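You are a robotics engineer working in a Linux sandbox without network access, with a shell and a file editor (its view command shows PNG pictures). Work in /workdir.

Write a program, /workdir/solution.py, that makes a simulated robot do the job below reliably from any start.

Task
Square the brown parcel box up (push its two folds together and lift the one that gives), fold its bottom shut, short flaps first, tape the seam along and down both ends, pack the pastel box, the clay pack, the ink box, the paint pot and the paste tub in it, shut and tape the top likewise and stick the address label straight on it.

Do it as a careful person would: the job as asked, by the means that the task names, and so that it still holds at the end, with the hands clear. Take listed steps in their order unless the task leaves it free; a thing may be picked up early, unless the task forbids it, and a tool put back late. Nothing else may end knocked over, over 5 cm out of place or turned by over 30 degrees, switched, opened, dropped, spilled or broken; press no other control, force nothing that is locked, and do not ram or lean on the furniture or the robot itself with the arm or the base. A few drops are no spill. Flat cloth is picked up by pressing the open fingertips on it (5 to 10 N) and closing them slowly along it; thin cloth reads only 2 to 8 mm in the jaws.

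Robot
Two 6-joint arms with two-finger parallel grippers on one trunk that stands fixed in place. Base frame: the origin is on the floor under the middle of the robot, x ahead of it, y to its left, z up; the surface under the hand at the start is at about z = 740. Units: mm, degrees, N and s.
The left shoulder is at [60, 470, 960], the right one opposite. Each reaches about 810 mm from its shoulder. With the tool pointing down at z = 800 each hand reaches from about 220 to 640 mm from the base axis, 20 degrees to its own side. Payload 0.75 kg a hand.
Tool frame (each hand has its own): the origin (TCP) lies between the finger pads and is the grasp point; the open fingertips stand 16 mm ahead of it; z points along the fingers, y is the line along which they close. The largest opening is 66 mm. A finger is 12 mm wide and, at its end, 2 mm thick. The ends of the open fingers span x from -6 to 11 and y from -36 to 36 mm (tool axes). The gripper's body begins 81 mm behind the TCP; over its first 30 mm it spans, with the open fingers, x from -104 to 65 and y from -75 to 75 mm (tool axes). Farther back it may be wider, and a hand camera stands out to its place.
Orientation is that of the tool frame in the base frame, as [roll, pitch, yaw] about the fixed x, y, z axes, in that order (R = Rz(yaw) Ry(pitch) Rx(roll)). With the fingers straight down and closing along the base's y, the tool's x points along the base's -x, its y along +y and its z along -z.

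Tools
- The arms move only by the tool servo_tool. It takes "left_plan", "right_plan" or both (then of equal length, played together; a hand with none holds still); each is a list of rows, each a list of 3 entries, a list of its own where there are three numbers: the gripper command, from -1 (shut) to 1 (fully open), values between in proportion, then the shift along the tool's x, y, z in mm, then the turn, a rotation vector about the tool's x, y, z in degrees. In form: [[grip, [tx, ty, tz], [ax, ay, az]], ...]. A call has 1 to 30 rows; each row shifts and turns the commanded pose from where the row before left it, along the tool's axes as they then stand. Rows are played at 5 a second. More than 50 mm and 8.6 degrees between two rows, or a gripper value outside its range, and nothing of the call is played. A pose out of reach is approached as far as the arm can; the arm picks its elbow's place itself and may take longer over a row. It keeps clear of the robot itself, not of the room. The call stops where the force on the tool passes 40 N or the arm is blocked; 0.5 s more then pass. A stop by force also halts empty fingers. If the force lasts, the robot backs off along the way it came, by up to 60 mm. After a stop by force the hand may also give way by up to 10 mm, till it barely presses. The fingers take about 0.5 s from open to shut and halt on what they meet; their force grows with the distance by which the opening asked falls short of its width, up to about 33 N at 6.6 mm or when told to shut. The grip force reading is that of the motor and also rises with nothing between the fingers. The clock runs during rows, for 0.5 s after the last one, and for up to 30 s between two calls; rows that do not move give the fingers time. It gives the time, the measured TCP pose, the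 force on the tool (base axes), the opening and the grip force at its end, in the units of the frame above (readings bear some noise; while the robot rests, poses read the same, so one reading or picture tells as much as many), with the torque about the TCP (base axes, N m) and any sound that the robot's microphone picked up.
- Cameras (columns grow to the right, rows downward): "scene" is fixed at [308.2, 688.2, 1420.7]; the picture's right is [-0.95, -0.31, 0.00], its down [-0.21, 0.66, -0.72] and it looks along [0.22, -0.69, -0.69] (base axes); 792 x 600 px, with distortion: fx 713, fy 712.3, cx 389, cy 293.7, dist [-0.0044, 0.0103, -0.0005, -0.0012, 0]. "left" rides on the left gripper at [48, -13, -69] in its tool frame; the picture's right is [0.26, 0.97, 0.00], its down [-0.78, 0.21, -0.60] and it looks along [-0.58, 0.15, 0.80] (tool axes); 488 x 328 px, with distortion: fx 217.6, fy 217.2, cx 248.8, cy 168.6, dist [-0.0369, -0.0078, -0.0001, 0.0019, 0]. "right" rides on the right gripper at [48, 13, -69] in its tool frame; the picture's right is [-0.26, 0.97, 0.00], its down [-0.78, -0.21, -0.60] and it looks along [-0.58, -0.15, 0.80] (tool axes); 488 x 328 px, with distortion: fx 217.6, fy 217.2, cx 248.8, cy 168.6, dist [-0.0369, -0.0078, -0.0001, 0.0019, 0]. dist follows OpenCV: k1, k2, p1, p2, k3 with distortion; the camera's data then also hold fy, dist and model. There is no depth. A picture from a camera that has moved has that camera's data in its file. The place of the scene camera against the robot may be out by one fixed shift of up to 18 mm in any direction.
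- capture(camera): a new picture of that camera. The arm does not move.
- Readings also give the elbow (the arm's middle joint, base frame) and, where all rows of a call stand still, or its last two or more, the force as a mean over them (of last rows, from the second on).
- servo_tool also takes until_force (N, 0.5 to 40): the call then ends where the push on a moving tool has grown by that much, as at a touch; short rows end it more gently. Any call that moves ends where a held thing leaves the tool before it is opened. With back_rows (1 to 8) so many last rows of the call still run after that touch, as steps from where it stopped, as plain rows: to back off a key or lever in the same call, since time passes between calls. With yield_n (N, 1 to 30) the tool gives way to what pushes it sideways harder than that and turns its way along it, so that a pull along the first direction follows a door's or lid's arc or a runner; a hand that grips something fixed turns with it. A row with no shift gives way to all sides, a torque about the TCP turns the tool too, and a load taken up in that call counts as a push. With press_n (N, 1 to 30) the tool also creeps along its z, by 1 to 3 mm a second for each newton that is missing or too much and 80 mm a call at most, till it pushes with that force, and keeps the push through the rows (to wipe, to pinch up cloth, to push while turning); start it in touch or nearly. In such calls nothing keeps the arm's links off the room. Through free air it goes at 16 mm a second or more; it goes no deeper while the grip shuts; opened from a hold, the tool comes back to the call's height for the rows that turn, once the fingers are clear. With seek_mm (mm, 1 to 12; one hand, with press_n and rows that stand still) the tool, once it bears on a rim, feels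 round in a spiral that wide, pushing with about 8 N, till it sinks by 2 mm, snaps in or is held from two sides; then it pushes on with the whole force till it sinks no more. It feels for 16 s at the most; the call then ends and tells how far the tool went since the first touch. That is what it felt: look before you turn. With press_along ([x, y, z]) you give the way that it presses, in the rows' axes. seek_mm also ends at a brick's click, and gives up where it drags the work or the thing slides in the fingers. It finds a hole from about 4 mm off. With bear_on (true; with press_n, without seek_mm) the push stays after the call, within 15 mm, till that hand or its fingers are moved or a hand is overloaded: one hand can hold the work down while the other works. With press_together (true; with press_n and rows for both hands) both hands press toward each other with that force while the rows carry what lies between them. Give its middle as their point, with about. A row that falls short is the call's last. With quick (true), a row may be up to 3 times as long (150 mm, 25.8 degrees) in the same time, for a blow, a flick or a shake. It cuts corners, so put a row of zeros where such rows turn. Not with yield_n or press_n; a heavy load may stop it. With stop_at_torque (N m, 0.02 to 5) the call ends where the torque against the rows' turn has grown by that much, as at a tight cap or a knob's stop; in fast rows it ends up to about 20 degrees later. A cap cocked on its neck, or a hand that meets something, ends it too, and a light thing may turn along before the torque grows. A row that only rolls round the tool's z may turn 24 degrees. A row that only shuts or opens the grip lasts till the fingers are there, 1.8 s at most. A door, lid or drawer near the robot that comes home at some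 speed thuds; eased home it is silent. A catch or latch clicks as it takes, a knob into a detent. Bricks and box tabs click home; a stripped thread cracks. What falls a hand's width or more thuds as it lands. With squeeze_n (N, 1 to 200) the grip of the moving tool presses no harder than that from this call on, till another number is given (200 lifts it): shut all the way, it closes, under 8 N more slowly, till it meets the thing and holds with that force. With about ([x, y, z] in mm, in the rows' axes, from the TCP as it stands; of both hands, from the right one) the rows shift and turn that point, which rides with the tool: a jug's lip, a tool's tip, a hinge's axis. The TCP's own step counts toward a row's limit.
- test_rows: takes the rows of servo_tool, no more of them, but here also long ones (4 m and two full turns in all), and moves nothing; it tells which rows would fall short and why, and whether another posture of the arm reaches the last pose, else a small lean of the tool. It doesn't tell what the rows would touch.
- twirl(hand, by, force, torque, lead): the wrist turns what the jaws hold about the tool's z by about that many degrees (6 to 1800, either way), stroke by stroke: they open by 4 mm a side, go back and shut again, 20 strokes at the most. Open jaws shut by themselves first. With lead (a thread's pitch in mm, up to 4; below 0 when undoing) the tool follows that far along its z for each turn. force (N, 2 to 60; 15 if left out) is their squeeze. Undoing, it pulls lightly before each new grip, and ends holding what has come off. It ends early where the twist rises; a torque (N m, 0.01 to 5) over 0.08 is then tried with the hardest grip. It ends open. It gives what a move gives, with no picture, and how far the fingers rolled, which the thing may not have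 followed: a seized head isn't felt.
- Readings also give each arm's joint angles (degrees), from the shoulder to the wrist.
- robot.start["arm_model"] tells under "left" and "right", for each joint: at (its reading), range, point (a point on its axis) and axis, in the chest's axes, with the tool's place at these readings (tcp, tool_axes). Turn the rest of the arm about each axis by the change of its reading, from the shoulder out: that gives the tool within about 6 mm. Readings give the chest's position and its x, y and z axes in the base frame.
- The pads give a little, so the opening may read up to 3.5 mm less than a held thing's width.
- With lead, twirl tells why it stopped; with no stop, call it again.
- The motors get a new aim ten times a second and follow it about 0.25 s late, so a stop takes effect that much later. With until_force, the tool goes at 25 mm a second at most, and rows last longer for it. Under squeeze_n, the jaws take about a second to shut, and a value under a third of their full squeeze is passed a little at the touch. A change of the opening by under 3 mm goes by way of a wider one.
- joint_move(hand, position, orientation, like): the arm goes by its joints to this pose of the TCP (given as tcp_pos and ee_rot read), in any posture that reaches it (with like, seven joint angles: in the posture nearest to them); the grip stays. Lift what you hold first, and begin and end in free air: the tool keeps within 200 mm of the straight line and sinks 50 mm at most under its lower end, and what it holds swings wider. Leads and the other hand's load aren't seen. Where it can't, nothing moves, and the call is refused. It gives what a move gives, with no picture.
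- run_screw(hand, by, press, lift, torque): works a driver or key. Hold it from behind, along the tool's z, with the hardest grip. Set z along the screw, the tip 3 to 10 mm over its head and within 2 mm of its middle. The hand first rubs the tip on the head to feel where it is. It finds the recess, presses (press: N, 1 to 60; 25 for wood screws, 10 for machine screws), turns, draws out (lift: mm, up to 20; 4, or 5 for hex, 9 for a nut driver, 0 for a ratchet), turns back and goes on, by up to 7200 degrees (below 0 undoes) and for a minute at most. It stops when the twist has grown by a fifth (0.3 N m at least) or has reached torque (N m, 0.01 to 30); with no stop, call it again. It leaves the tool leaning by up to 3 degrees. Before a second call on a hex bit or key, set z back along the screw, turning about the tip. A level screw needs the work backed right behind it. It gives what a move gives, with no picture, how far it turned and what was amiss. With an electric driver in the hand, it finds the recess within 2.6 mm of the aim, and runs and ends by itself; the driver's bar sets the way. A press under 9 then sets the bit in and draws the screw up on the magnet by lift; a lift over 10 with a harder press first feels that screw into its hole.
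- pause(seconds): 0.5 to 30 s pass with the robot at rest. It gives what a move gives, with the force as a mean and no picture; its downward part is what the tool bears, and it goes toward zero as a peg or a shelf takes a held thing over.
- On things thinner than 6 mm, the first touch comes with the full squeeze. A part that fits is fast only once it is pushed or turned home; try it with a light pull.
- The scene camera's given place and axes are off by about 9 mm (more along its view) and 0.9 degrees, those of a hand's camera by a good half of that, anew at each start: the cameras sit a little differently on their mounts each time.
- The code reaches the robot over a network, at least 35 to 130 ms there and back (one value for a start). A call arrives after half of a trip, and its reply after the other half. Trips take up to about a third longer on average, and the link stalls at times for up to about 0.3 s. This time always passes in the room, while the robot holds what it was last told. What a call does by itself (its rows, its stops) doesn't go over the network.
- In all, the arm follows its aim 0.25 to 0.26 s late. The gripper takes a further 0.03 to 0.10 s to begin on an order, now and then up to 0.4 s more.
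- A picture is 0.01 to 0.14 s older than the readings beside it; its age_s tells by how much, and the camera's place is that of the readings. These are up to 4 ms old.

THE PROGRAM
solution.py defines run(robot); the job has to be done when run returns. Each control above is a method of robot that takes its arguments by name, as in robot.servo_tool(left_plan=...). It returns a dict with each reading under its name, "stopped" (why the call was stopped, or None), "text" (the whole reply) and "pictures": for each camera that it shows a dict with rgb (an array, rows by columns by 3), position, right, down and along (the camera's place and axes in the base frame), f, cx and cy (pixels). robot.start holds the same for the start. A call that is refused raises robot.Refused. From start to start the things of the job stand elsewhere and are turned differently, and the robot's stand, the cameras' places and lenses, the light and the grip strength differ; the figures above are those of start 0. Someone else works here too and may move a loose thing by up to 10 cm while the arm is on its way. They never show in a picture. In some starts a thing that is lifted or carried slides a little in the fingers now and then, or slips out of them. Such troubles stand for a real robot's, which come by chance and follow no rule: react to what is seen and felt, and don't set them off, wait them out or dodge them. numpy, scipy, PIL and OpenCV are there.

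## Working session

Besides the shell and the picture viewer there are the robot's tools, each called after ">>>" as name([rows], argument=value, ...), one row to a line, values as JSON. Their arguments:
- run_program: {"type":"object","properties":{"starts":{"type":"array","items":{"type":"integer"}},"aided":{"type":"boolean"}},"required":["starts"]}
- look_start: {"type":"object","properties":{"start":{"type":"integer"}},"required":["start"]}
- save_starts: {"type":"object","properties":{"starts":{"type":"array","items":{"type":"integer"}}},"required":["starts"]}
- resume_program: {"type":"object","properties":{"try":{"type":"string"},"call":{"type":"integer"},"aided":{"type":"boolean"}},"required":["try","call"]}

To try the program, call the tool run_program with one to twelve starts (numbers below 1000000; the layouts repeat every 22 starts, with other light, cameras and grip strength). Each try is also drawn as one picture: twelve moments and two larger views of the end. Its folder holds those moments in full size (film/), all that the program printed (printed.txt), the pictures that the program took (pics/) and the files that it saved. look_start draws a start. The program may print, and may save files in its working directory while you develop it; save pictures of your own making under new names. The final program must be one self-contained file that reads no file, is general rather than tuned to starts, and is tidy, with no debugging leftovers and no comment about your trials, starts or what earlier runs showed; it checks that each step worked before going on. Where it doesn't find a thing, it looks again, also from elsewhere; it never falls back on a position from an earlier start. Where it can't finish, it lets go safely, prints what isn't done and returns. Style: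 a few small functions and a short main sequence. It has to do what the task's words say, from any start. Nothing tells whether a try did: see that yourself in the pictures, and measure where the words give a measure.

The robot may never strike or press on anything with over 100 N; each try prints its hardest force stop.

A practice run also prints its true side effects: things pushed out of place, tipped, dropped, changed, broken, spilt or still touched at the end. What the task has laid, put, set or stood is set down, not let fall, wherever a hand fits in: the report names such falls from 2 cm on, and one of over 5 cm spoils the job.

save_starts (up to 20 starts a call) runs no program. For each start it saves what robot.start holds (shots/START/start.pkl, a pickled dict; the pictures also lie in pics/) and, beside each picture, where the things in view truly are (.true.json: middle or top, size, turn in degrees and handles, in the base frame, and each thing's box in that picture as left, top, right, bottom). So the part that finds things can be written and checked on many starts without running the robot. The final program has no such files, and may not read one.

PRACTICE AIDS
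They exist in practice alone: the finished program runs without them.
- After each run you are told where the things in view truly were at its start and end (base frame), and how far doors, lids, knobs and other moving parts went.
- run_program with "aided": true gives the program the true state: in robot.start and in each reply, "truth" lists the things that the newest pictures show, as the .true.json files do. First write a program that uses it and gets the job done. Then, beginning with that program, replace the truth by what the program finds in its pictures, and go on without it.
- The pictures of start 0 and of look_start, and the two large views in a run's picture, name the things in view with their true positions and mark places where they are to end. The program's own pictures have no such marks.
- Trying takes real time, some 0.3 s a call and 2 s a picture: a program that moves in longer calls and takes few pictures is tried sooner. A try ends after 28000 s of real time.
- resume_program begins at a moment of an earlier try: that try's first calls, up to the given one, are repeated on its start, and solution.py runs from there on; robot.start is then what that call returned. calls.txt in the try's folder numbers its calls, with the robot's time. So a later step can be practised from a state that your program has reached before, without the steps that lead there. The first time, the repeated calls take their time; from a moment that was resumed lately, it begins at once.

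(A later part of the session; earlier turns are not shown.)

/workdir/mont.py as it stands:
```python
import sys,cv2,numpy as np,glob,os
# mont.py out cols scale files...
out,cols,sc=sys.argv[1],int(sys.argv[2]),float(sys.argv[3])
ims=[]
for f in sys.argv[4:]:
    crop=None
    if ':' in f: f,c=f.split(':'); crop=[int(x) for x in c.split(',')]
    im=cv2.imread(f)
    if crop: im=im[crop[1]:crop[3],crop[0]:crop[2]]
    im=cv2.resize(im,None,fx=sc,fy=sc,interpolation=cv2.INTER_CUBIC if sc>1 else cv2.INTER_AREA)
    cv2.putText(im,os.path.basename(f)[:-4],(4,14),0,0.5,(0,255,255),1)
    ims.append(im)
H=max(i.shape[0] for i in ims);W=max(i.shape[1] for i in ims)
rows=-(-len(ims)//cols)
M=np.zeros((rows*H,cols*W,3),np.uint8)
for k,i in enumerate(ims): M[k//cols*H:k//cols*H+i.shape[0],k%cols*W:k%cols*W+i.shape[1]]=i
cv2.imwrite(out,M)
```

View /workdir/v/a.png

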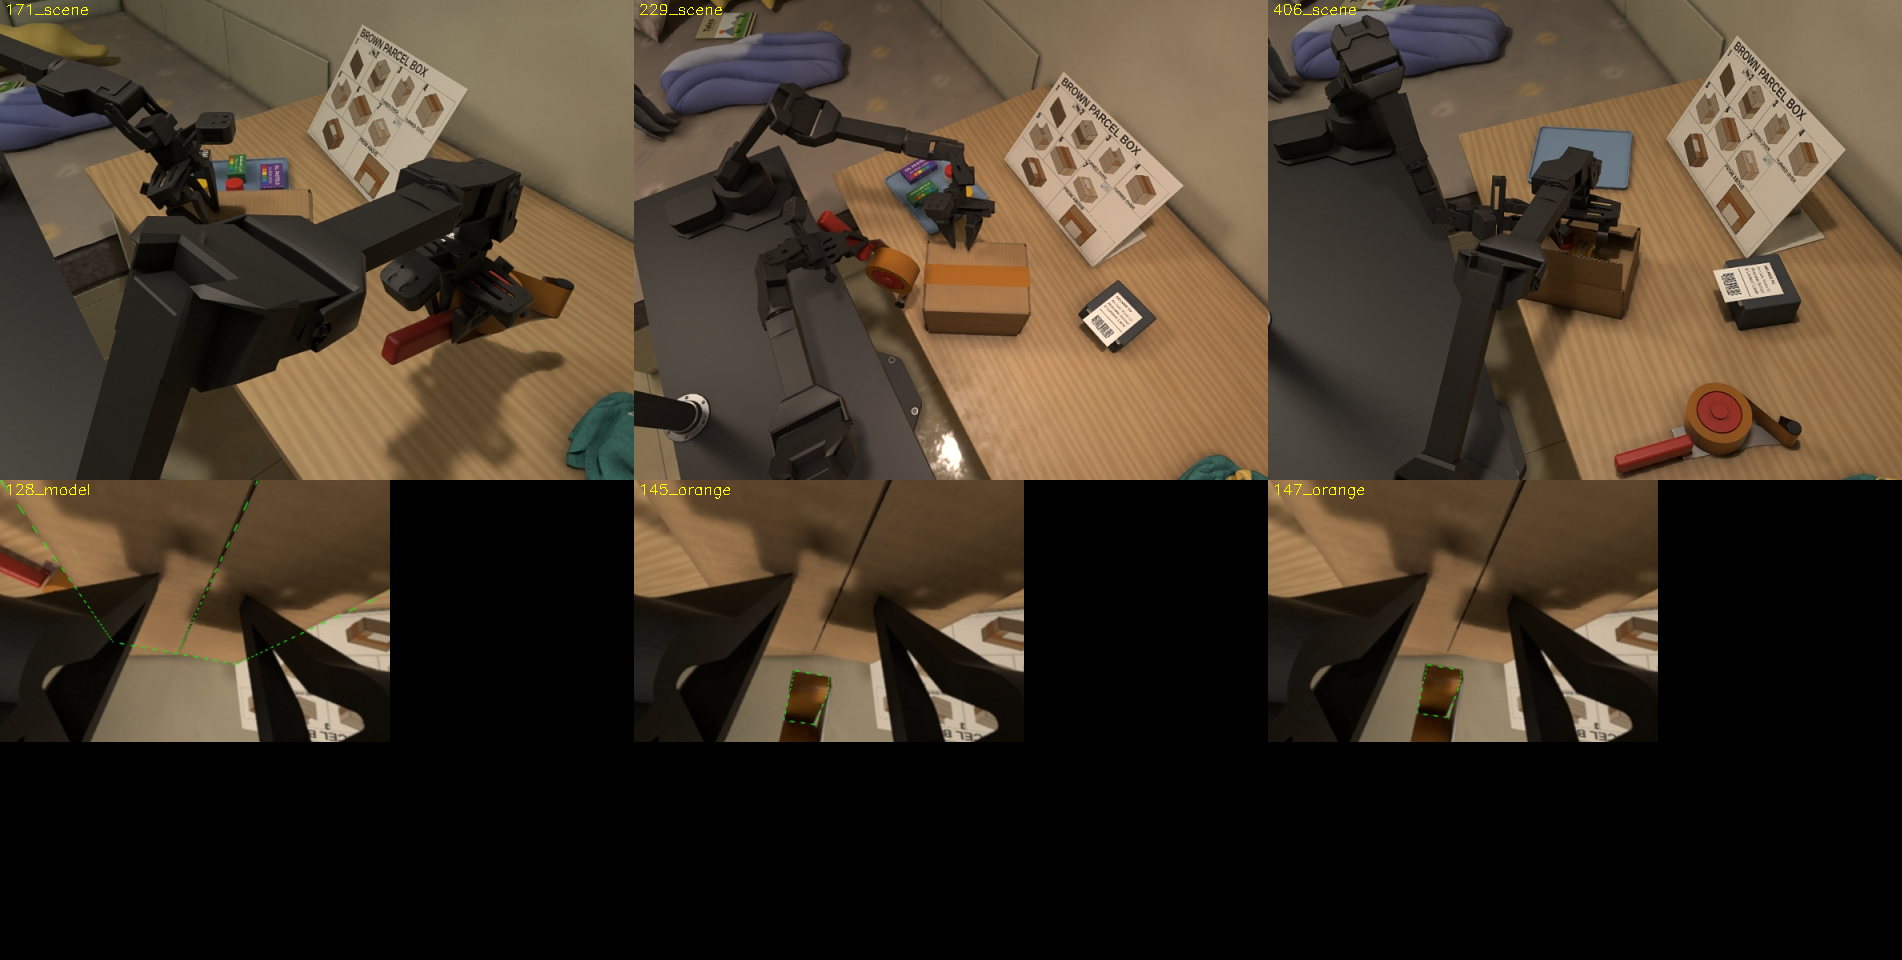

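```bash
cd /workdir; cat > sl.sh <<'E'
#!/bin/bash
# sl.sh run from-pattern [to-pattern]: short log
sed -n "/$2/,/${3:-NEVER}/p" runs/$1/log.txt | sed 's/| box/|/; s/ t90//' | cut -c1-${W:-170}
E
chmod +x sl.sh; ./sl.sh 083_start0 '== turn_over' | sed 's/ [a-z][a-z]-\?[0-9]\+//g; s/ F\[[^]]*\]//g' | grep -v "look:\|good:2[0-9]" | head -120
```

```text
== turn_over #191 real 294
#192 clasp:2 t376 l:[468 86 931] e[1 -1 1] w66 r:[305 -124 930] e[-3 0 0] w0 |[468 25 866] y143
#193 clasp:3 t377 l:[446 59 843] e[-3 -4 3] w66 r:[325 -99 843] e[-1 1 3] w0 |[468 25 866] y143
#194 clasp:4 t378 l:[449 61 838] e[0 -2 -2] w66 r:[326 -99 838] e[0 0 -2] w0 |[468 25 866] y143
#195 clasp:4 t379 l:[447 64 838] e[-1 1 -2] w66 r:[325 -99 841] e[-1 1 1] w0 |[468 25 866] y143
#196 clasp:5 t381 l:[447 54 843] e[7 4 3] w66 r:[340 -88 842] e[4 0 1] w0 |[473 27 871] y144 t91
#197 turn_over:4 t384 l:[471 52 915] e[6 4 0] w66 r:[385 -98 919] e[1 3 4] w0 |[505 34 944] y153
#198 turn_over:5 t390 l:[470 54 914] e[5 5 -1] w66 r:[390 -103 919] e[5 -2 3] w0 |[434 66 884] y-31 t80
#199 turn_over:6 t393 l:[456 89 872] e[6 -1 6] w66 r:[392 -75 871] e[14 -8 6] w0 |[420 98 840] y-25 t82
#200 turn_over:7 t395 l:[456 88 813] e[5 -2 11] w66 r:[389 -74 806] e[11 -7 5] w0 |[416 102 787] y-24 t86
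#201 unclasp:1 t396 l:[463 111 802] e[2 -2 1] w66 r:[366 -87 805] e[-1 3 4] w0 |[408 103 787] y-26
#202 unclasp:2 t398 l:[476 142 971] e[0 -3 1] w66 r:[350 -120 969] e[-1 1 -1] w0 |[408 103 787] y-26
 fit OPEN_BOX #205 left ok q0.75 n127 s64 x[369. 28. -26.] err[-2.2 -2. -0. ] 0.2s
 fit OPEN_BOX #206 right ok q0.82 n133 s76 x[370. 27.2 -25.8] err[-1.2 -2.9 0.2] 0.2s
== pack #206 real 321
#207 pack:2 t410 r:[321 -331 1025] e[1 -1 1] w66 |[408 103 787] y-26
 fit pastel #211 left ok q0.65 n18 s8 x[564.3 348.1 111.7] err[-0.7 -0.9 177.7] 0.2s
 fit clay #211 left ok q0.66 n16 s7 x[471.1 355.9 113.6] err[-2.9 -1.1 179.6] 0.2s
 fit ink #211 left NO q0.38 n16 s3 x[397.2 327.7 16.7] err[-1.8 -1.3 82.7] 0.7s
 fit paint #211 left ok q0.71 n17 s9 x[514.1 261. 0.4] err[-2.9 -0. -23.6] 0.6s
 fit paste #211 left ok q0.61 n17 s7 x[435.8 241.9 0.5] err[-129.2 -107.1 66.5] 0.6s
#212 pick_good:6 t428 l:[553 379 915] e[2 -2 -1] w66 |[408 103 787] y-26
#213 pick_good:7 t429 l:[554 379 828] e[3 -2 2] w66 |[408 103 787] y-26
#214 pick_good:8 t430 l:[550 379 823] e[-2 -2 -3] w66 |[408 103 787] y-26
#215 pick_good:8 t431 l:[551 380 825] e[0 -1 -1] w66 |[408 103 787] y-26
 fit pastel #216 left ok q0.72 n36 s19 x[564.9 345.8 114.2] err[-0.1 -3.2 -179.8] 0.1s
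#217 pick_good:13 t433 l:[567 345 756] e[1 0 1] w66 |[408 103 787] y-26
#218 pick_good:14 t434 l:[569 344 755] e[3 0 1] w66 |[408 103 787] y-26
#219 pick_good:14 t435 l:[568 345 755] e[2 0 1] w66 |[408 103 787] y-26
#220 pick_good:15 t437 l:[566 345 755] e[0 0 0] w51 |[408 103 787] y-26
#221 pick_good:18 t439 l:[565 345 957] e[0 0 -2] w51 |[408 103 787] y-26
#222 pack_good:9 t441 l:[386 1 946] e[-5 -2 1] w51 |[408 103 787] y-26
#223 pack_good:10 t442 l:[393 4 945] e[2 1 -1] w51 |[408 103 787] y-26
#224 pack_good:10 t443 l:[392 4 944] e[1 1 -1] w51 |[408 103 787] y-26
#225 pack_good:11 t446 l:[404 -12 775] e[0 0 2] w51 |[408 103 787] y-26
#226 pack_good:12 t448 l:[407 -16 761] e[2 -3 8] w51 |[408 102 788] y-26
#227 pack_good:13 t450 l:[407 -16 761] e[2 -3 8] w64 |[409 101 788] y-26
#228 pack_good:14 t453 l:[392 4 940] e[1 1 2] w64 |[409 101 788] y-26
 fit clay #231 left ok q0.66 n16 s7 x[471. 356.3 115.2] err[-2. -0.7 -178.8] 0.2s
 fit ink #231 left NO q0.38 n16 s3 x[396.7 327.9 17.3] err[-1.3 -1.1 83.3] 0.3s
 fit paint #231 left ok q0.71 n17 s9 x[513.6 261.2 0.5] err[-2.4 0.2 -23.5] 0.1s
 fit paste #231 left ok q0.59 n14 s5 x[435.7 240.3 0.2] err[27.7 -106.7 80.2] 0.1s
#232 pick_good:6 t464 l:[457 394 915] e[3 1 -1] w64 |[409 101 788] y-26
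#233 pick_good:7 t465 l:[454 391 828] e[0 -1 1] w64 |[409 101 788] y-26
#234 pick_good:8 t466 l:[454 392 826] e[0 -1 -1] w64 |[409 101 788] y-26
 fit clay #235 left ok q0.71 n31 s16 x[473.3 353.8 114.3] err[0.3 -3.2 -179.7] 0.1s
#236 pick_good:13 t468 l:[475 350 758] e[1 -3 0] w64 |[409 101 788] y-26
#237 pick_good:14 t468 l:[474 352 758] e[0 -1 0] w64 |[409 101 788] y-26
#238 pick_good:15 t470 l:[473 352 758] e[-1 -1 0] w39 |[409 101 788] y-26
#239 pick_good:18 t472 l:[474 354 961] e[0 1 -2] w39 |[409 101 788] y-26
#240 pack_good:9 t475 l:[327 28 948] e[-5 2 -2] w39 |[409 101 788] y-26
#241 pack_good:10 t476 l:[332 30 943] e[1 3 -6] w39 |[409 101 788] y-26
#242 pack_good:10 t477 l:[333 26 948] e[1 -1 -1] w39 |[409 101 788] y-26
#243 pack_good:11 t480 l:[308 26 776] e[2 0 -1] w39 |[409 101 788] y-26
#244 pack_good:12 t482 l:[308 26 761] e[1 0 4] w39 |[409 101 788] y-26
#245 pack_good:13 t484 l:[308 26 760] e[2 0 3] w52 |[409 101 788] y-26
#246 pack_good:14 t487 l:[332 29 942] e[0 2 -1] w52 |[409 101 788] y-26
 fit ink #249 left NO q0.38 n16 s3 x[395.6 327.9 17.1] err[-2.4 -1.1 83.1] 0.2s
 fit paint #249 left ok q0.71 n17 s9 x[513.4 261.4 0.5] err[-2.6 0.4 -23.5] 0.1s
 fit paste #249 left ok q0.59 n16 s6 x[435.7 242. 0.2] err[27.7 -105. 80.2] 0.1s
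 fit ink #253 left NO q0.24 n16 s0 x[396.1 331.1 75.6] err[-1.9 2.1 141.6] 0.1s
 fit paint #253 left ok q0.71 n17 s9 x[513.2 261.1 0.1] err[-2.8 0.1 -23.9] 0.1s
 fit paste #253 left ok q0.69 n11 s5 x[434. 241.6 0.2] err[26. -105.4 80.2] 0.1s
 fit ink #257 left ok q0.57 n19 s7 x[397.2 328.8 22.4] err[-0.8 -0.2 88.4] 0.1s
 fit paint #257 left ok q0.71 n17 s9 x[513.6 261.5 -0.1] err[-2.4 0.5 -24.1] 0.1s
 fit paste #257 left ok q0.68 n17 s8 x[435.8 242.6 -0.1] err[27.8 -104.4 79.9] 0.1s
#258 pick_good:6 t519 l:[389 353 947] e[2 0 -1] w66 |[409 101 788] y-26
#259 pick_good:7 t520 l:[388 353 859] e[1 -1 1] w66 |[409 101 788] y-26
#260 pick_good:8 t521 l:[387 353 858] e[0 0 -1] w66 |[409 101 788] y-26
 fit ink #261 left ok q0.64 n26 s11 x[397.3 327.1 23.1] err[-0.7 -1.9 89.1] 0.1s
#262 pick_good:13 t523 l:[399 324 785] e[1 -2 1] w66 |[409 101 788] y-26
#263 pick_good:14 t524 l:[398 327 782] e[0 1 -1] w66 |[409 101 788] y-26
#264 pick_good:15 t525 l:[397 327 782] e[0 1 -2] w41 |[409 101 788] y-26
#265 pick_good:18 t527 l:[395 329 985] e[-2 3 -3] w41 |[409 101 788] y-26
#266 pack_good:9 t530 l:[350 1 976] e[-6 0 2] w41 |[409 101 788] y-26
#267 pack_good:10 t531 l:[358 0 973] e[3 0 -1] w41 |[409 101 788] y-26
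#268 pack_good:10 t532 l:[357 0 972] e[2 -1 -2] w41 |[409 101 788] y-26
#269 pack_good:11 t535 l:[346 -15 803] e[1 1 0] w41 |[409 101 788] y-26
#270 pack_good:12 t536 l:[346 -16 782] e[1 1 0] w41 |[409 101 788] y-26
#271 pack_good:13 t537 l:[345 -15 780] e[0 1 -2] w54 |[409 101 788] y-26
#272 pack_good:14 t541 l:[355 2 968] e[0 1 1] w54 |[409 101 788] y-26
 fit paint #275 left ok q0.71 n17 s9 x[513.9 261.5 0.5] err[-2.1 0.5 -23.5] 0.1s
 fit paste #275 left ok q0.60 n14 s6 x[435.7 240.6 0.2] err[27.7 -106.4 80.2] 0.1s
#276 pick_good:6 t553 l:[502 243 943] e[0 1 2] w66 |[409 101 788] y-26
#277 pick_good:6 t554 l:[497 234 938] e[0 2 2] w66 |[409 101 788] y-26
#278 pick_good:7 t555 l:[498 233 848] e[1 1 2] w66 |[409 101 788] y-26
#279 pick_good:8 t556 l:[497 232 845] e[0 0 -1] w66 |[409 101 788] y-26
#280 pick_good:8 t557 l:[498 230 847] e[1 -2 1] w66 |[409 101 788] y-26
 fit paint #281 left ok q0.67 n17 s8 x[513.2 258.2 0.6] err[-2.8 -2.8 -23.4] 0.1s
#282 pick_good:13 t559 l:[514 257 775] e[1 -2 1] w66 |[409 101 788] y-26
#283 pick_good:14 t560 l:[512 258 772] e[-1 -1 -2] w66 |[409 101 788] y-26
#284 pick_good:14 t561 l:[512 260 773] e[-2 1 -1] w66 |[409 101 788] y-26
#285 pick_good:15 t562 l:[512 260 774] e[-1 1 0] w38 |[409 101 788] y-26
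#286 pick_good:18 t564 l:[513 260 978] e[0 1 -1] w38 |[409 101 788] y-26
#287 pack_good:9 t566 l:[361 62 966] e[-5 1 1] w38 |[409 101 788] y-26
#288 pack_good:10 t567 l:[364 66 959] e[-1 5 -6] w38 |[409 101 788] y-26
#289 pack_good:10 t568 l:[366 61 965] e[1 0 0] w38 |[409 101 788] y-26
#290 pack_good:11 t572 l:[361 83 793] e[1 -1 -1] w38 |[409 101 788] y-26
#291 pack_good:12 t573 l:[363 84 774] e[2 0 1] w38 |[409 102 787] y-26
#292 pack_good:13 t574 l:[363 84 775] e[2 0 1] w52 |[409 101 788] y-26
#293 pack_good:14 t578 l:[364 65 959] e[-1 4 1] w52 |[409 101 788] y-26
 fit paste #297 left ok q0.60 n13 s5 x[436. 240.6 0.2] err[28. -106.4 80.2] 0.1s
#298 pick_good:6 t594 l:[404 222 927] e[2 1 1] w66 |[409 101 788] y-26
#299 pick_good:7 t595 l:[404 221 836] e[2 0 0] w66 |[409 101 788] y-26
#300 pick_good:8 t596 l:[402 220 835] e[0 -1 0] w66 |[409 101 788] y-26
 fit paste #301 left ok q0.69 n17 s8 x[434.5 242.3 0.2] err[26.5 -104.7 80.2] 0.1s
#302 pick_good:13 t598 l:[438 242 767] e[3 -1 1] w66 |[409 101 788] y-26
#303 pick_good:14 t599 l:[436 243 765] e[0 0 -1] w66 |[409 101 788] y-26
#304 pick_good:15 t601 l:[435 243 766] e[0 0 -1] w44 |[409 101 788] y-26
 #305 heard: thud
 TEXT clock: 603.3 / left_tcp_pos: [427.1 241.5 984.2] / left_ee_rot: [179.7 28.9 -149.7] / left_contact_force: [0.3 -1.1 -0.2] / left_wrist_torque: [0.03 -0.03 0.0] / le
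#305 pick_good:18 t603 l:[433 244 972] e[0 0 0] w0 |[409 101 788] y-26
EXC Trouble('stopped in row 7 (left hand): the held thing left the tool; the commanded pose is now the measured one') ['pack:1353' 'pack_good:1339' '<genexpr>:1339' 'pick
```

```bash
cd /workdir; python mont.py v/a.png 4 1 runs/083_start0/ov/*UPTURNED*.jpg runs/083_start9/ov/*UPTURNED*.jpg runs/083_start0/ov/*OPEN_BOX*.jpg $(ls runs/083_start9/ov/*OPEN_BOX*.jpg | tail -4) $(ls runs/083_start0/pics/*scene.png | tail -1):150,150,638,478 $(ls runs/083_start0/pics/*left.png | tail -1)
```

```text
(no output)
```

View /workdir/v/a.png

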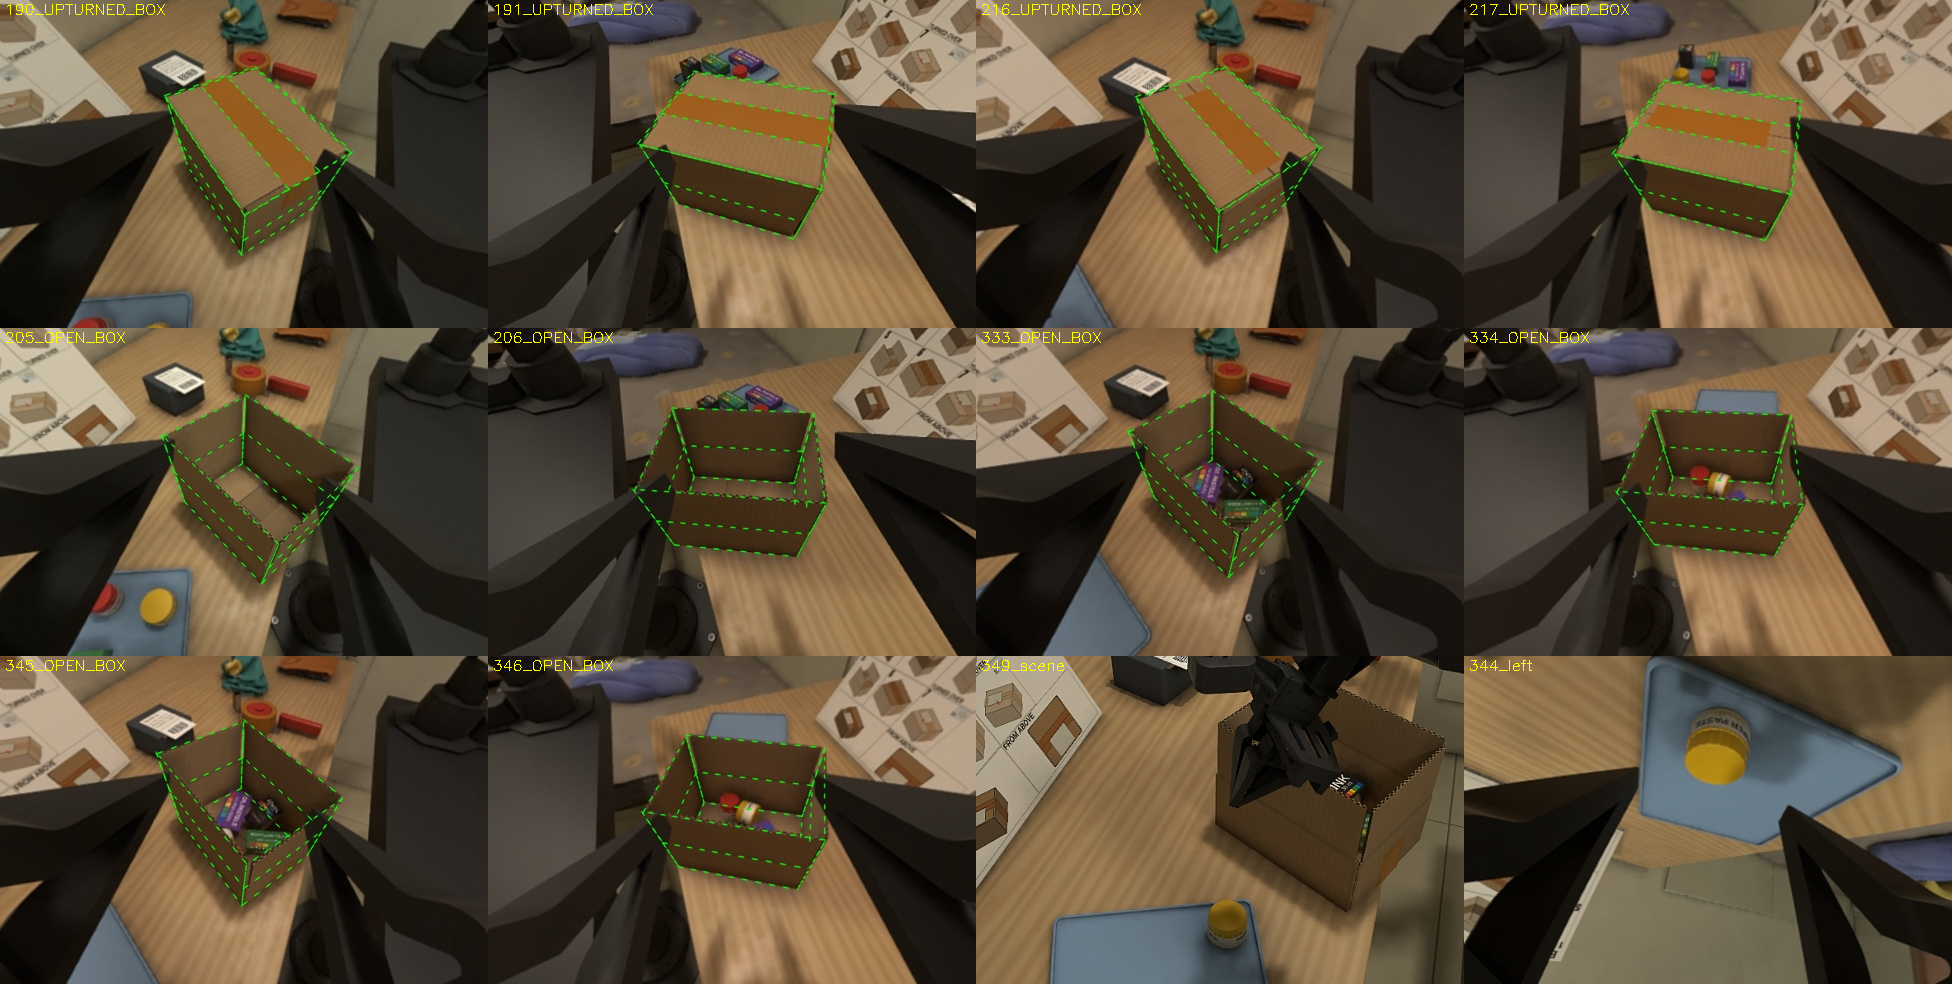

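```bash
cd /workdir; sed -i 's/cut -c1-${W:-170}/sed "${X:-s\/ [a-z][a-z]-\\?[0-9]\\+\/\/g}" | cut -c1-${W:-150}/' sl.sh; ./sl.sh 083_start9 '== tape_bottom' '== turn' | grep -v "look:\|return_gun" | sed 's/ |.*//' | head -90;  ./sl.sh 083_start9 '== pack' | grep "pack_good:1[1-3]\|heard\|fold\|WARN\|NO" | cut -c1-140
```

```text
== tape_bottom #139 real 216
 fit model #140 left ok q0.75 n48 s24 x[427.2 -53.1 -35.8] err[-4.9 -3.3 -0.8] 0.1s
 fit GUN #143 right ok q0.70 n35 s17 x[465.9 -428.3 3.9] err[-11.1 -4.3 -1.1] 0.3s
#144 take_gun:5 t322 r:[414 -434 930] e[0 2 -1] F[-3 0 -1] w65
#145 take_gun:5 t325 r:[401 -445 918] e[1 1 -2] F[-4 -1 -2] w65
#146 take_gun:6 t327 r:[406 -444 859] e[1 2 0] F[-4 0 0] w65
#147 take_gun:7 t328 r:[405 -447 859] e[0 0 0] F[-4 0 1] w65
 fit GUN #148 right ok q0.68 n35 s17 x[466.7 -428.4 3.8] err[-10.3 -4.4 -1.2] 0.1s
#149 take_gun:13 t331 r:[424 -444 748] e[1 4 0] F[-4 0 1] w65
#150 take_gun:14 t332 r:[424 -447 749] e[1 2 1] F[5 1 -4] w65
#151 take_gun:14 t333 r:[424 -448 749] e[0 1 1] F[2 0 -2] w65
#152 take_gun:15 t334 r:[423 -448 749] e[0 1 1] F[3 1 0] w24
#153 take_gun:22 t338 r:[499 -456 930] e[-3 0 -6] F[-6 0 -6] w22
#154 take_gun:23 t340 r:[428 -449 999] e[-1 0 -7] F[6 1 -3] w22
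#155 tape_seam:4 t345 r:[596 -206 1170] e[1 1 -5] F[6 1 -2] w22
#156 tape_seam:6 t346 r:[577 -128 1129] e[0 5 -6] F[11 5 2] w22
 fit orange #157 left ok q0.54 n26 s9 x[49.4 -7.4 -0.7] err[-21.7 43.4 34.3] 0.1s
#158 tape_seam:6 t348 r:[574 -133 1132] e[-3 4 2] F[-9 -4 -10] w22
 fit orange #159 left ok q0.54 n26 s9 x[49.3 -9.2 -1.2] err[-21.8 41.6 33.8] 0.1s
#160 up_the_far_end:2 t350 r:[592 -146 1056] e[-1 4 5] F[1 1 -1] w22
#161 up_the_far_end:3 t351 r:[583 -143 1047] e[3 -1 -1] F[12 4 -2] w22
#162 up_the_far_end:4 t352 r:[578 -141 1049] e[8 -9 -1] F[12 3 -2] w22 l:[393 -34 918] e[2 -1 10] F[-2 0 22] w50
 #163 heard: rip
#163 up_the_far_end:7 t353 r:[573 -133 1057] e[-7 9 5] F[-5 -6 -8] w23
#164 up_the_far_end:7 t355 r:[567 -135 1051] e[3 -4 4] F[16 0 -2] w23
#165 up_the_far_end:7 t356 r:[563 -131 1060] e[1 -3 3] F[7 -3 -8] w24
 #166 heard: rip
#166 up_the_far_end:7 t358 r:[559 -126 1077] e[-1 -1 7] F[0 -6 -8] w25
#167 up_the_far_end:10 t359 r:[548 -122 1079] e[12 -13 1] F[13 3 -1] w25
#168 up_the_far_end:10 t360 r:[547 -123 1080] e[11 -14 -2] F[2 -1 -7] w25
#169 up_the_far_end:10 t360 r:[546 -123 1091] e[10 -14 5] F[-3 -6 -8] w25
#170 up_the_far_end:10 t361 r:[547 -123 1091] e[10 -14 1] F[-4 -7 -8] w25
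#171 up_the_far_end:10 t362 r:[546 -123 1096] e[10 -14 2] F[-4 -6 -7] w25
#172 up_the_far_end:10 t363 r:[545 -123 1101] e[9 -14 3] F[-5 -6 -9] w25
#173 up_the_far_end:10 t364 r:[545 -122 1109] e[9 -13 7] F[-5 -6 -6] w25
#174 up_the_far_end:10 t365 r:[543 -119 1112] e[7 -10 6] F[-6 -4 -7] w24
#175 up_the_far_end:10 t366 r:[542 -117 1117] e[5 -8 7] F[-5 -4 -6] w24
 #176 heard: snap rip
#176 up_the_far_end:14 t367 r:[534 -107 1112] e[-2 2 15] F[8 4 5] w22 l:[393 -34 918] e[2 -1 10] F[0 0 18] w50
#177 along_the_seam:5 t368 r:[536 -105 1112] e[0 -4 0] F[-7 -3 0] w22
#178 along_the_seam:5 t370 r:[525 -98 1115] e[4 -10 2] F[9 4 8] w22
 #179 heard: rip
#179 along_the_seam:5 t371 r:[505 -81 1117] e[4 -9 1] F[7 4 5] w22
 #180 heard: rip
#180 along_the_seam:5 t372 r:[490 -69 1118] e[3 -8 0] F[7 5 6] w22
#181 along_the_seam:7 t377 l:[433 3 957] e[1 -1 2] F[-5 4 -2] w34
#182 along_the_seam:8 t379 l:[431 5 924] e[0 1 16] F[-5 6 31] w34
 #183 heard: rip
#183 along_the_seam:10 t381 r:[449 -37 1119] e[2 -5 1] F[6 5 5] w22
 #184 heard: rip
#184 along_the_seam:10 t383 r:[424 -22 1119] e[2 -6 0] F[0 -2 1] w22
 #185 heard: rip
#185 along_the_seam:10 t384 r:[396 -2 1119] e[-1 -4 0] F[-3 -7 -4] w22
 #186 heard: rip
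#186 along_the_seam:10 t386 r:[377 14 1119] e[2 -5 0] F[-2 -7 -1] w22
#187 along_the_seam:13 t387 r:[357 30 1126] e[0 0 6] F[-2 -6 -8] w22
#188 along_the_seam:13 t388 r:[350 34 1126] e[-1 -1 7] F[-3 -6 -6] w22
#189 along_the_seam:13 t389 r:[343 39 1127] e[-1 -1 7] F[-3 -6 -9] w22
#190 along_the_seam:13 t390 r:[337 44 1126] e[0 -1 7] F[-3 -7 -9] w22
#191 along_the_seam:13 t390 r:[330 49 1125] e[-1 0 6] F[-2 -8 -8] w22
#192 along_the_seam:13 t391 r:[325 54 1126] e[0 0 6] F[-2 -8 -8] w22
#193 along_the_seam:13 t392 r:[317 59 1126] e[-1 0 7] F[-2 -7 -8] w22
#194 along_the_seam:13 t393 r:[311 63 1126] e[0 0 6] F[-2 -8 -8] w22
#195 down_the_near_end:3 t400 r:[212 128 1076] e[0 0 13] F[0 -7 -6] w22
#196 down_the_near_end:3 t400 r:[209 130 1075] e[0 0 13] F[1 -11 -7] w22
#197 down_the_near_end:5 t402 r:[202 136 1046] e[0 0 11] F[0 4 -3] w22
#198 down_the_near_end:5 t403 r:[199 137 1035] e[0 3 9] F[-2 15 -3] w22
#199 down_the_near_end:6 t404 r:[211 125 1033] e[-1 4 9] F[-1 14 -4] w22 l:[431 4 924] e[-1 0 16] F[-1 2 30] w33
#200 down_the_near_end:8 t405 r:[224 119 1039] e[12 0 16] F[-2 14 -5] w22
#201 down_the_near_end:8 t407 r:[229 108 1032] e[4 2 16] F[-4 14 -5] w23
 #202 heard: snap rip
#202 down_the_near_end:8 t409 r:[232 104 1019] e[-1 4 16] F[-4 13 -5] w23
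#203 down_the_near_end:8 t410 r:[232 103 1010] e[-4 5 17] F[-3 13 -4] w24
#204 down_the_near_end:11 t411 r:[245 94 1023] e[-2 5 16] F[-3 13 -4] w24
 #205 heard: snap
#205 down_the_near_end:11 t413 r:[257 84 1034] e[-5 7 15] F[-3 14 -5] w24
#206 down_the_near_end:15 t415 r:[253 101 1051] e[-1 3 13] F[0 -7 -5] w24 l:[431 4 924] e[0 0 16] F[-8 9 27] w33
#207 down_the_near_end:16 t419 r:[377 -176 1171] e[2 -2 0] F[5 3 -1] w23 l:[325 270 989] e[0 0 1] F[4 -1 0] w34
 fit UPTURNED_BOX #216 left ok q0.72 n154 s72 x[425.8 -56.7 -35.4] err[-3.9 -4.1 -0.4] 0.2s
 fit UPTURNED_BOX #217 right ok q0.78 n131 s69 x[424.5 -56.5 -35.7] err[-5.1 -3.9 -0.7] 0.2s
== turn_over #217 real 338
#249 pack_good:11 t519 l:[414 -15 775] e[1 -1 2] F[-3 3 1] w51 |[420 101 787] y-26
#250 pack_good:12 t520 l:[414 -17 757] e[2 -2 3] F[-4 5 3] w51 |[420 101 788] y-26
#251 pack_good:13 t521 l:[415 -17 756] e[2 -2 2] F[-3 4 1] w64 |[420 101 788] y-26
#267 pack_good:11 t551 l:[317 25 777] e[3 1 0] F[2 -1 0] w40 |[420 101 788] y-26
#268 pack_good:12 t552 l:[317 23 762] e[3 -2 5] F[-5 7 8] w40 |[420 101 788] y-26
#269 pack_good:13 t553 l:[318 21 759] e[4 -3 2] F[2 0 2] w53 |[420 101 788] y-26
#287 pack_good:11 t585 l:[359 -19 807] e[5 -1 5] F[-1 0 0] w41 |[420 101 788] y-26
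#288 pack_good:12 t587 l:[352 -27 798] e[-2 -9 15] F[-3 4 17] w41 |[420 101 788] y-26
#289 pack_good:13 t588 l:[353 -19 781] e[0 -1 -2] F[1 0 1] w54 |[420 101 787] y-26
#308 pack_good:11 t623 l:[371 82 794] e[2 0 1] F[0 -1 1] w38 |[420 101 787] y-26
#309 pack_good:12 t624 l:[371 82 778] e[2 0 5] F[-2 2 8] w38 |[420 101 787] y-26
#310 pack_good:13 t625 l:[372 81 774] e[3 -1 1] F[0 -2 2] w52 |[420 101 787] y-26
#327 pack_good:11 t661 l:[429 61 791] e[2 -1 5] F[-1 0 5] w43 |[420 101 787] y-26
#328 pack_good:12 t663 l:[433 60 786] e[6 -2 21] F[-8 7 20] w44 |[420 101 787] y-26
#329 pack_good:13 t664 l:[431 62 770] e[3 0 5] F[-1 0 8] w58 |[420 101 787] y-26
== fold_top #346 real 542
#347 fold_short_flaps:9 t704 l:[272 51 970] e[4 -1 3] F[0 2 0] w0 r:[529 -102 942] e[2 -3 1] F[-10 -5 -1] w0 |[458 49 788] y-31
#348 fold_short_flaps:10 t705 l:[296 38 876] e[1 0 0] F[-1 2 1] w0 r:[525 -90 878] e[2 2 2] F[2 1 2] w0 |[458 49 788] y-31
#349 fold_short_flaps:11 t710 l:[363 -3 819] e[4 -1 11] F[-5 10 20] w0 r:[463 -52 809] e[4 -1 1] F[3 3 6] w0 |[460 43 788] y-33
#350 fold_short_flaps:12 t711 r:[457 -67 908] e[3 0 2] F[6 5 -2] w0 l:[358 4 819] e[7 1 6] F[5 -6 2] w0 |[457 43 787] y-35
#351 fold_long_flaps:18 t713 r:[419 -42 896] e[2 2 5] F[-6 -6 -1] w66 |[457 43 787] y-35
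#352 fold_long_flaps:19 t714 r:[420 -43 893] e[3 0 2] F[0 1 2] w66 |[457 43 787] y-35
#353 fold_long_flaps:19 t715 r:[416 -44 889] e[0 0 -2] F[6 8 0] w66 |[457 43 787] y-35
#354 fold_long_flaps:20 t718 r:[405 -38 799] e[1 -3 -4] F[1 0 3] w66 |[457 43 787] y-35
#355 fold_long_flaps:23 t720 l:[239 74 929] e[3 -1 0] F[0 -4 -2] w0 |[456 43 787] y-35
#356 fold_long_flaps:24 t722 l:[335 119 900] e[1 0 0] F[1 -2 2] w53 |[456 43 787] y-35
#357 fold_long_flaps:25 t722 l:[389 85 874] e[1 0 0] F[-1 2 2] w53 |[456 43 787] y-35
#359 fold_long_flaps:27 t728 l:[371 53 854] e[5 3 1] F[-3 10 17] w3 |[457 42 787] y-35
#360 fold_long_flaps:28 t730 r:[402 -53 851] e[0 0 0] F[-3 -3 -1] w66 |[455 35 787] y-35
EXC Trouble('stopped in row 5 (right hand): the arm was blocked; the commanded pose is now the measured one') ['fold_top:1201' 'fold_long_fl
```

```bash
cd /workdir; ls runs/083_start9/film | head -20; python mont.py v/a.png 3 1.6 runs/083_start9/ov/216_UPTURNED_BOX.jpg:100,30,400,290 runs/083_start9/ov/217_UPTURNED_BOX.jpg:100,30,400,290 runs/083_start0/ov/190_UPTURNED_BOX.jpg:100,30,400,290 $(ls runs/083_start9/ov/*OPEN_BOX.jpg | head -2 | sed 's/$/:100,30,400,290/') runs/083_start0/ov/205_OPEN_BOX.jpg:100,30,400,290
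```

```text
00_0s.png
01_26s.png
02_78s.png
03_101s.png
04_138s.png
05_175s.png
06_242s.png
07_304s.png
08_379s.png
09_474s.png
10_623s.png
11_730s.png
```

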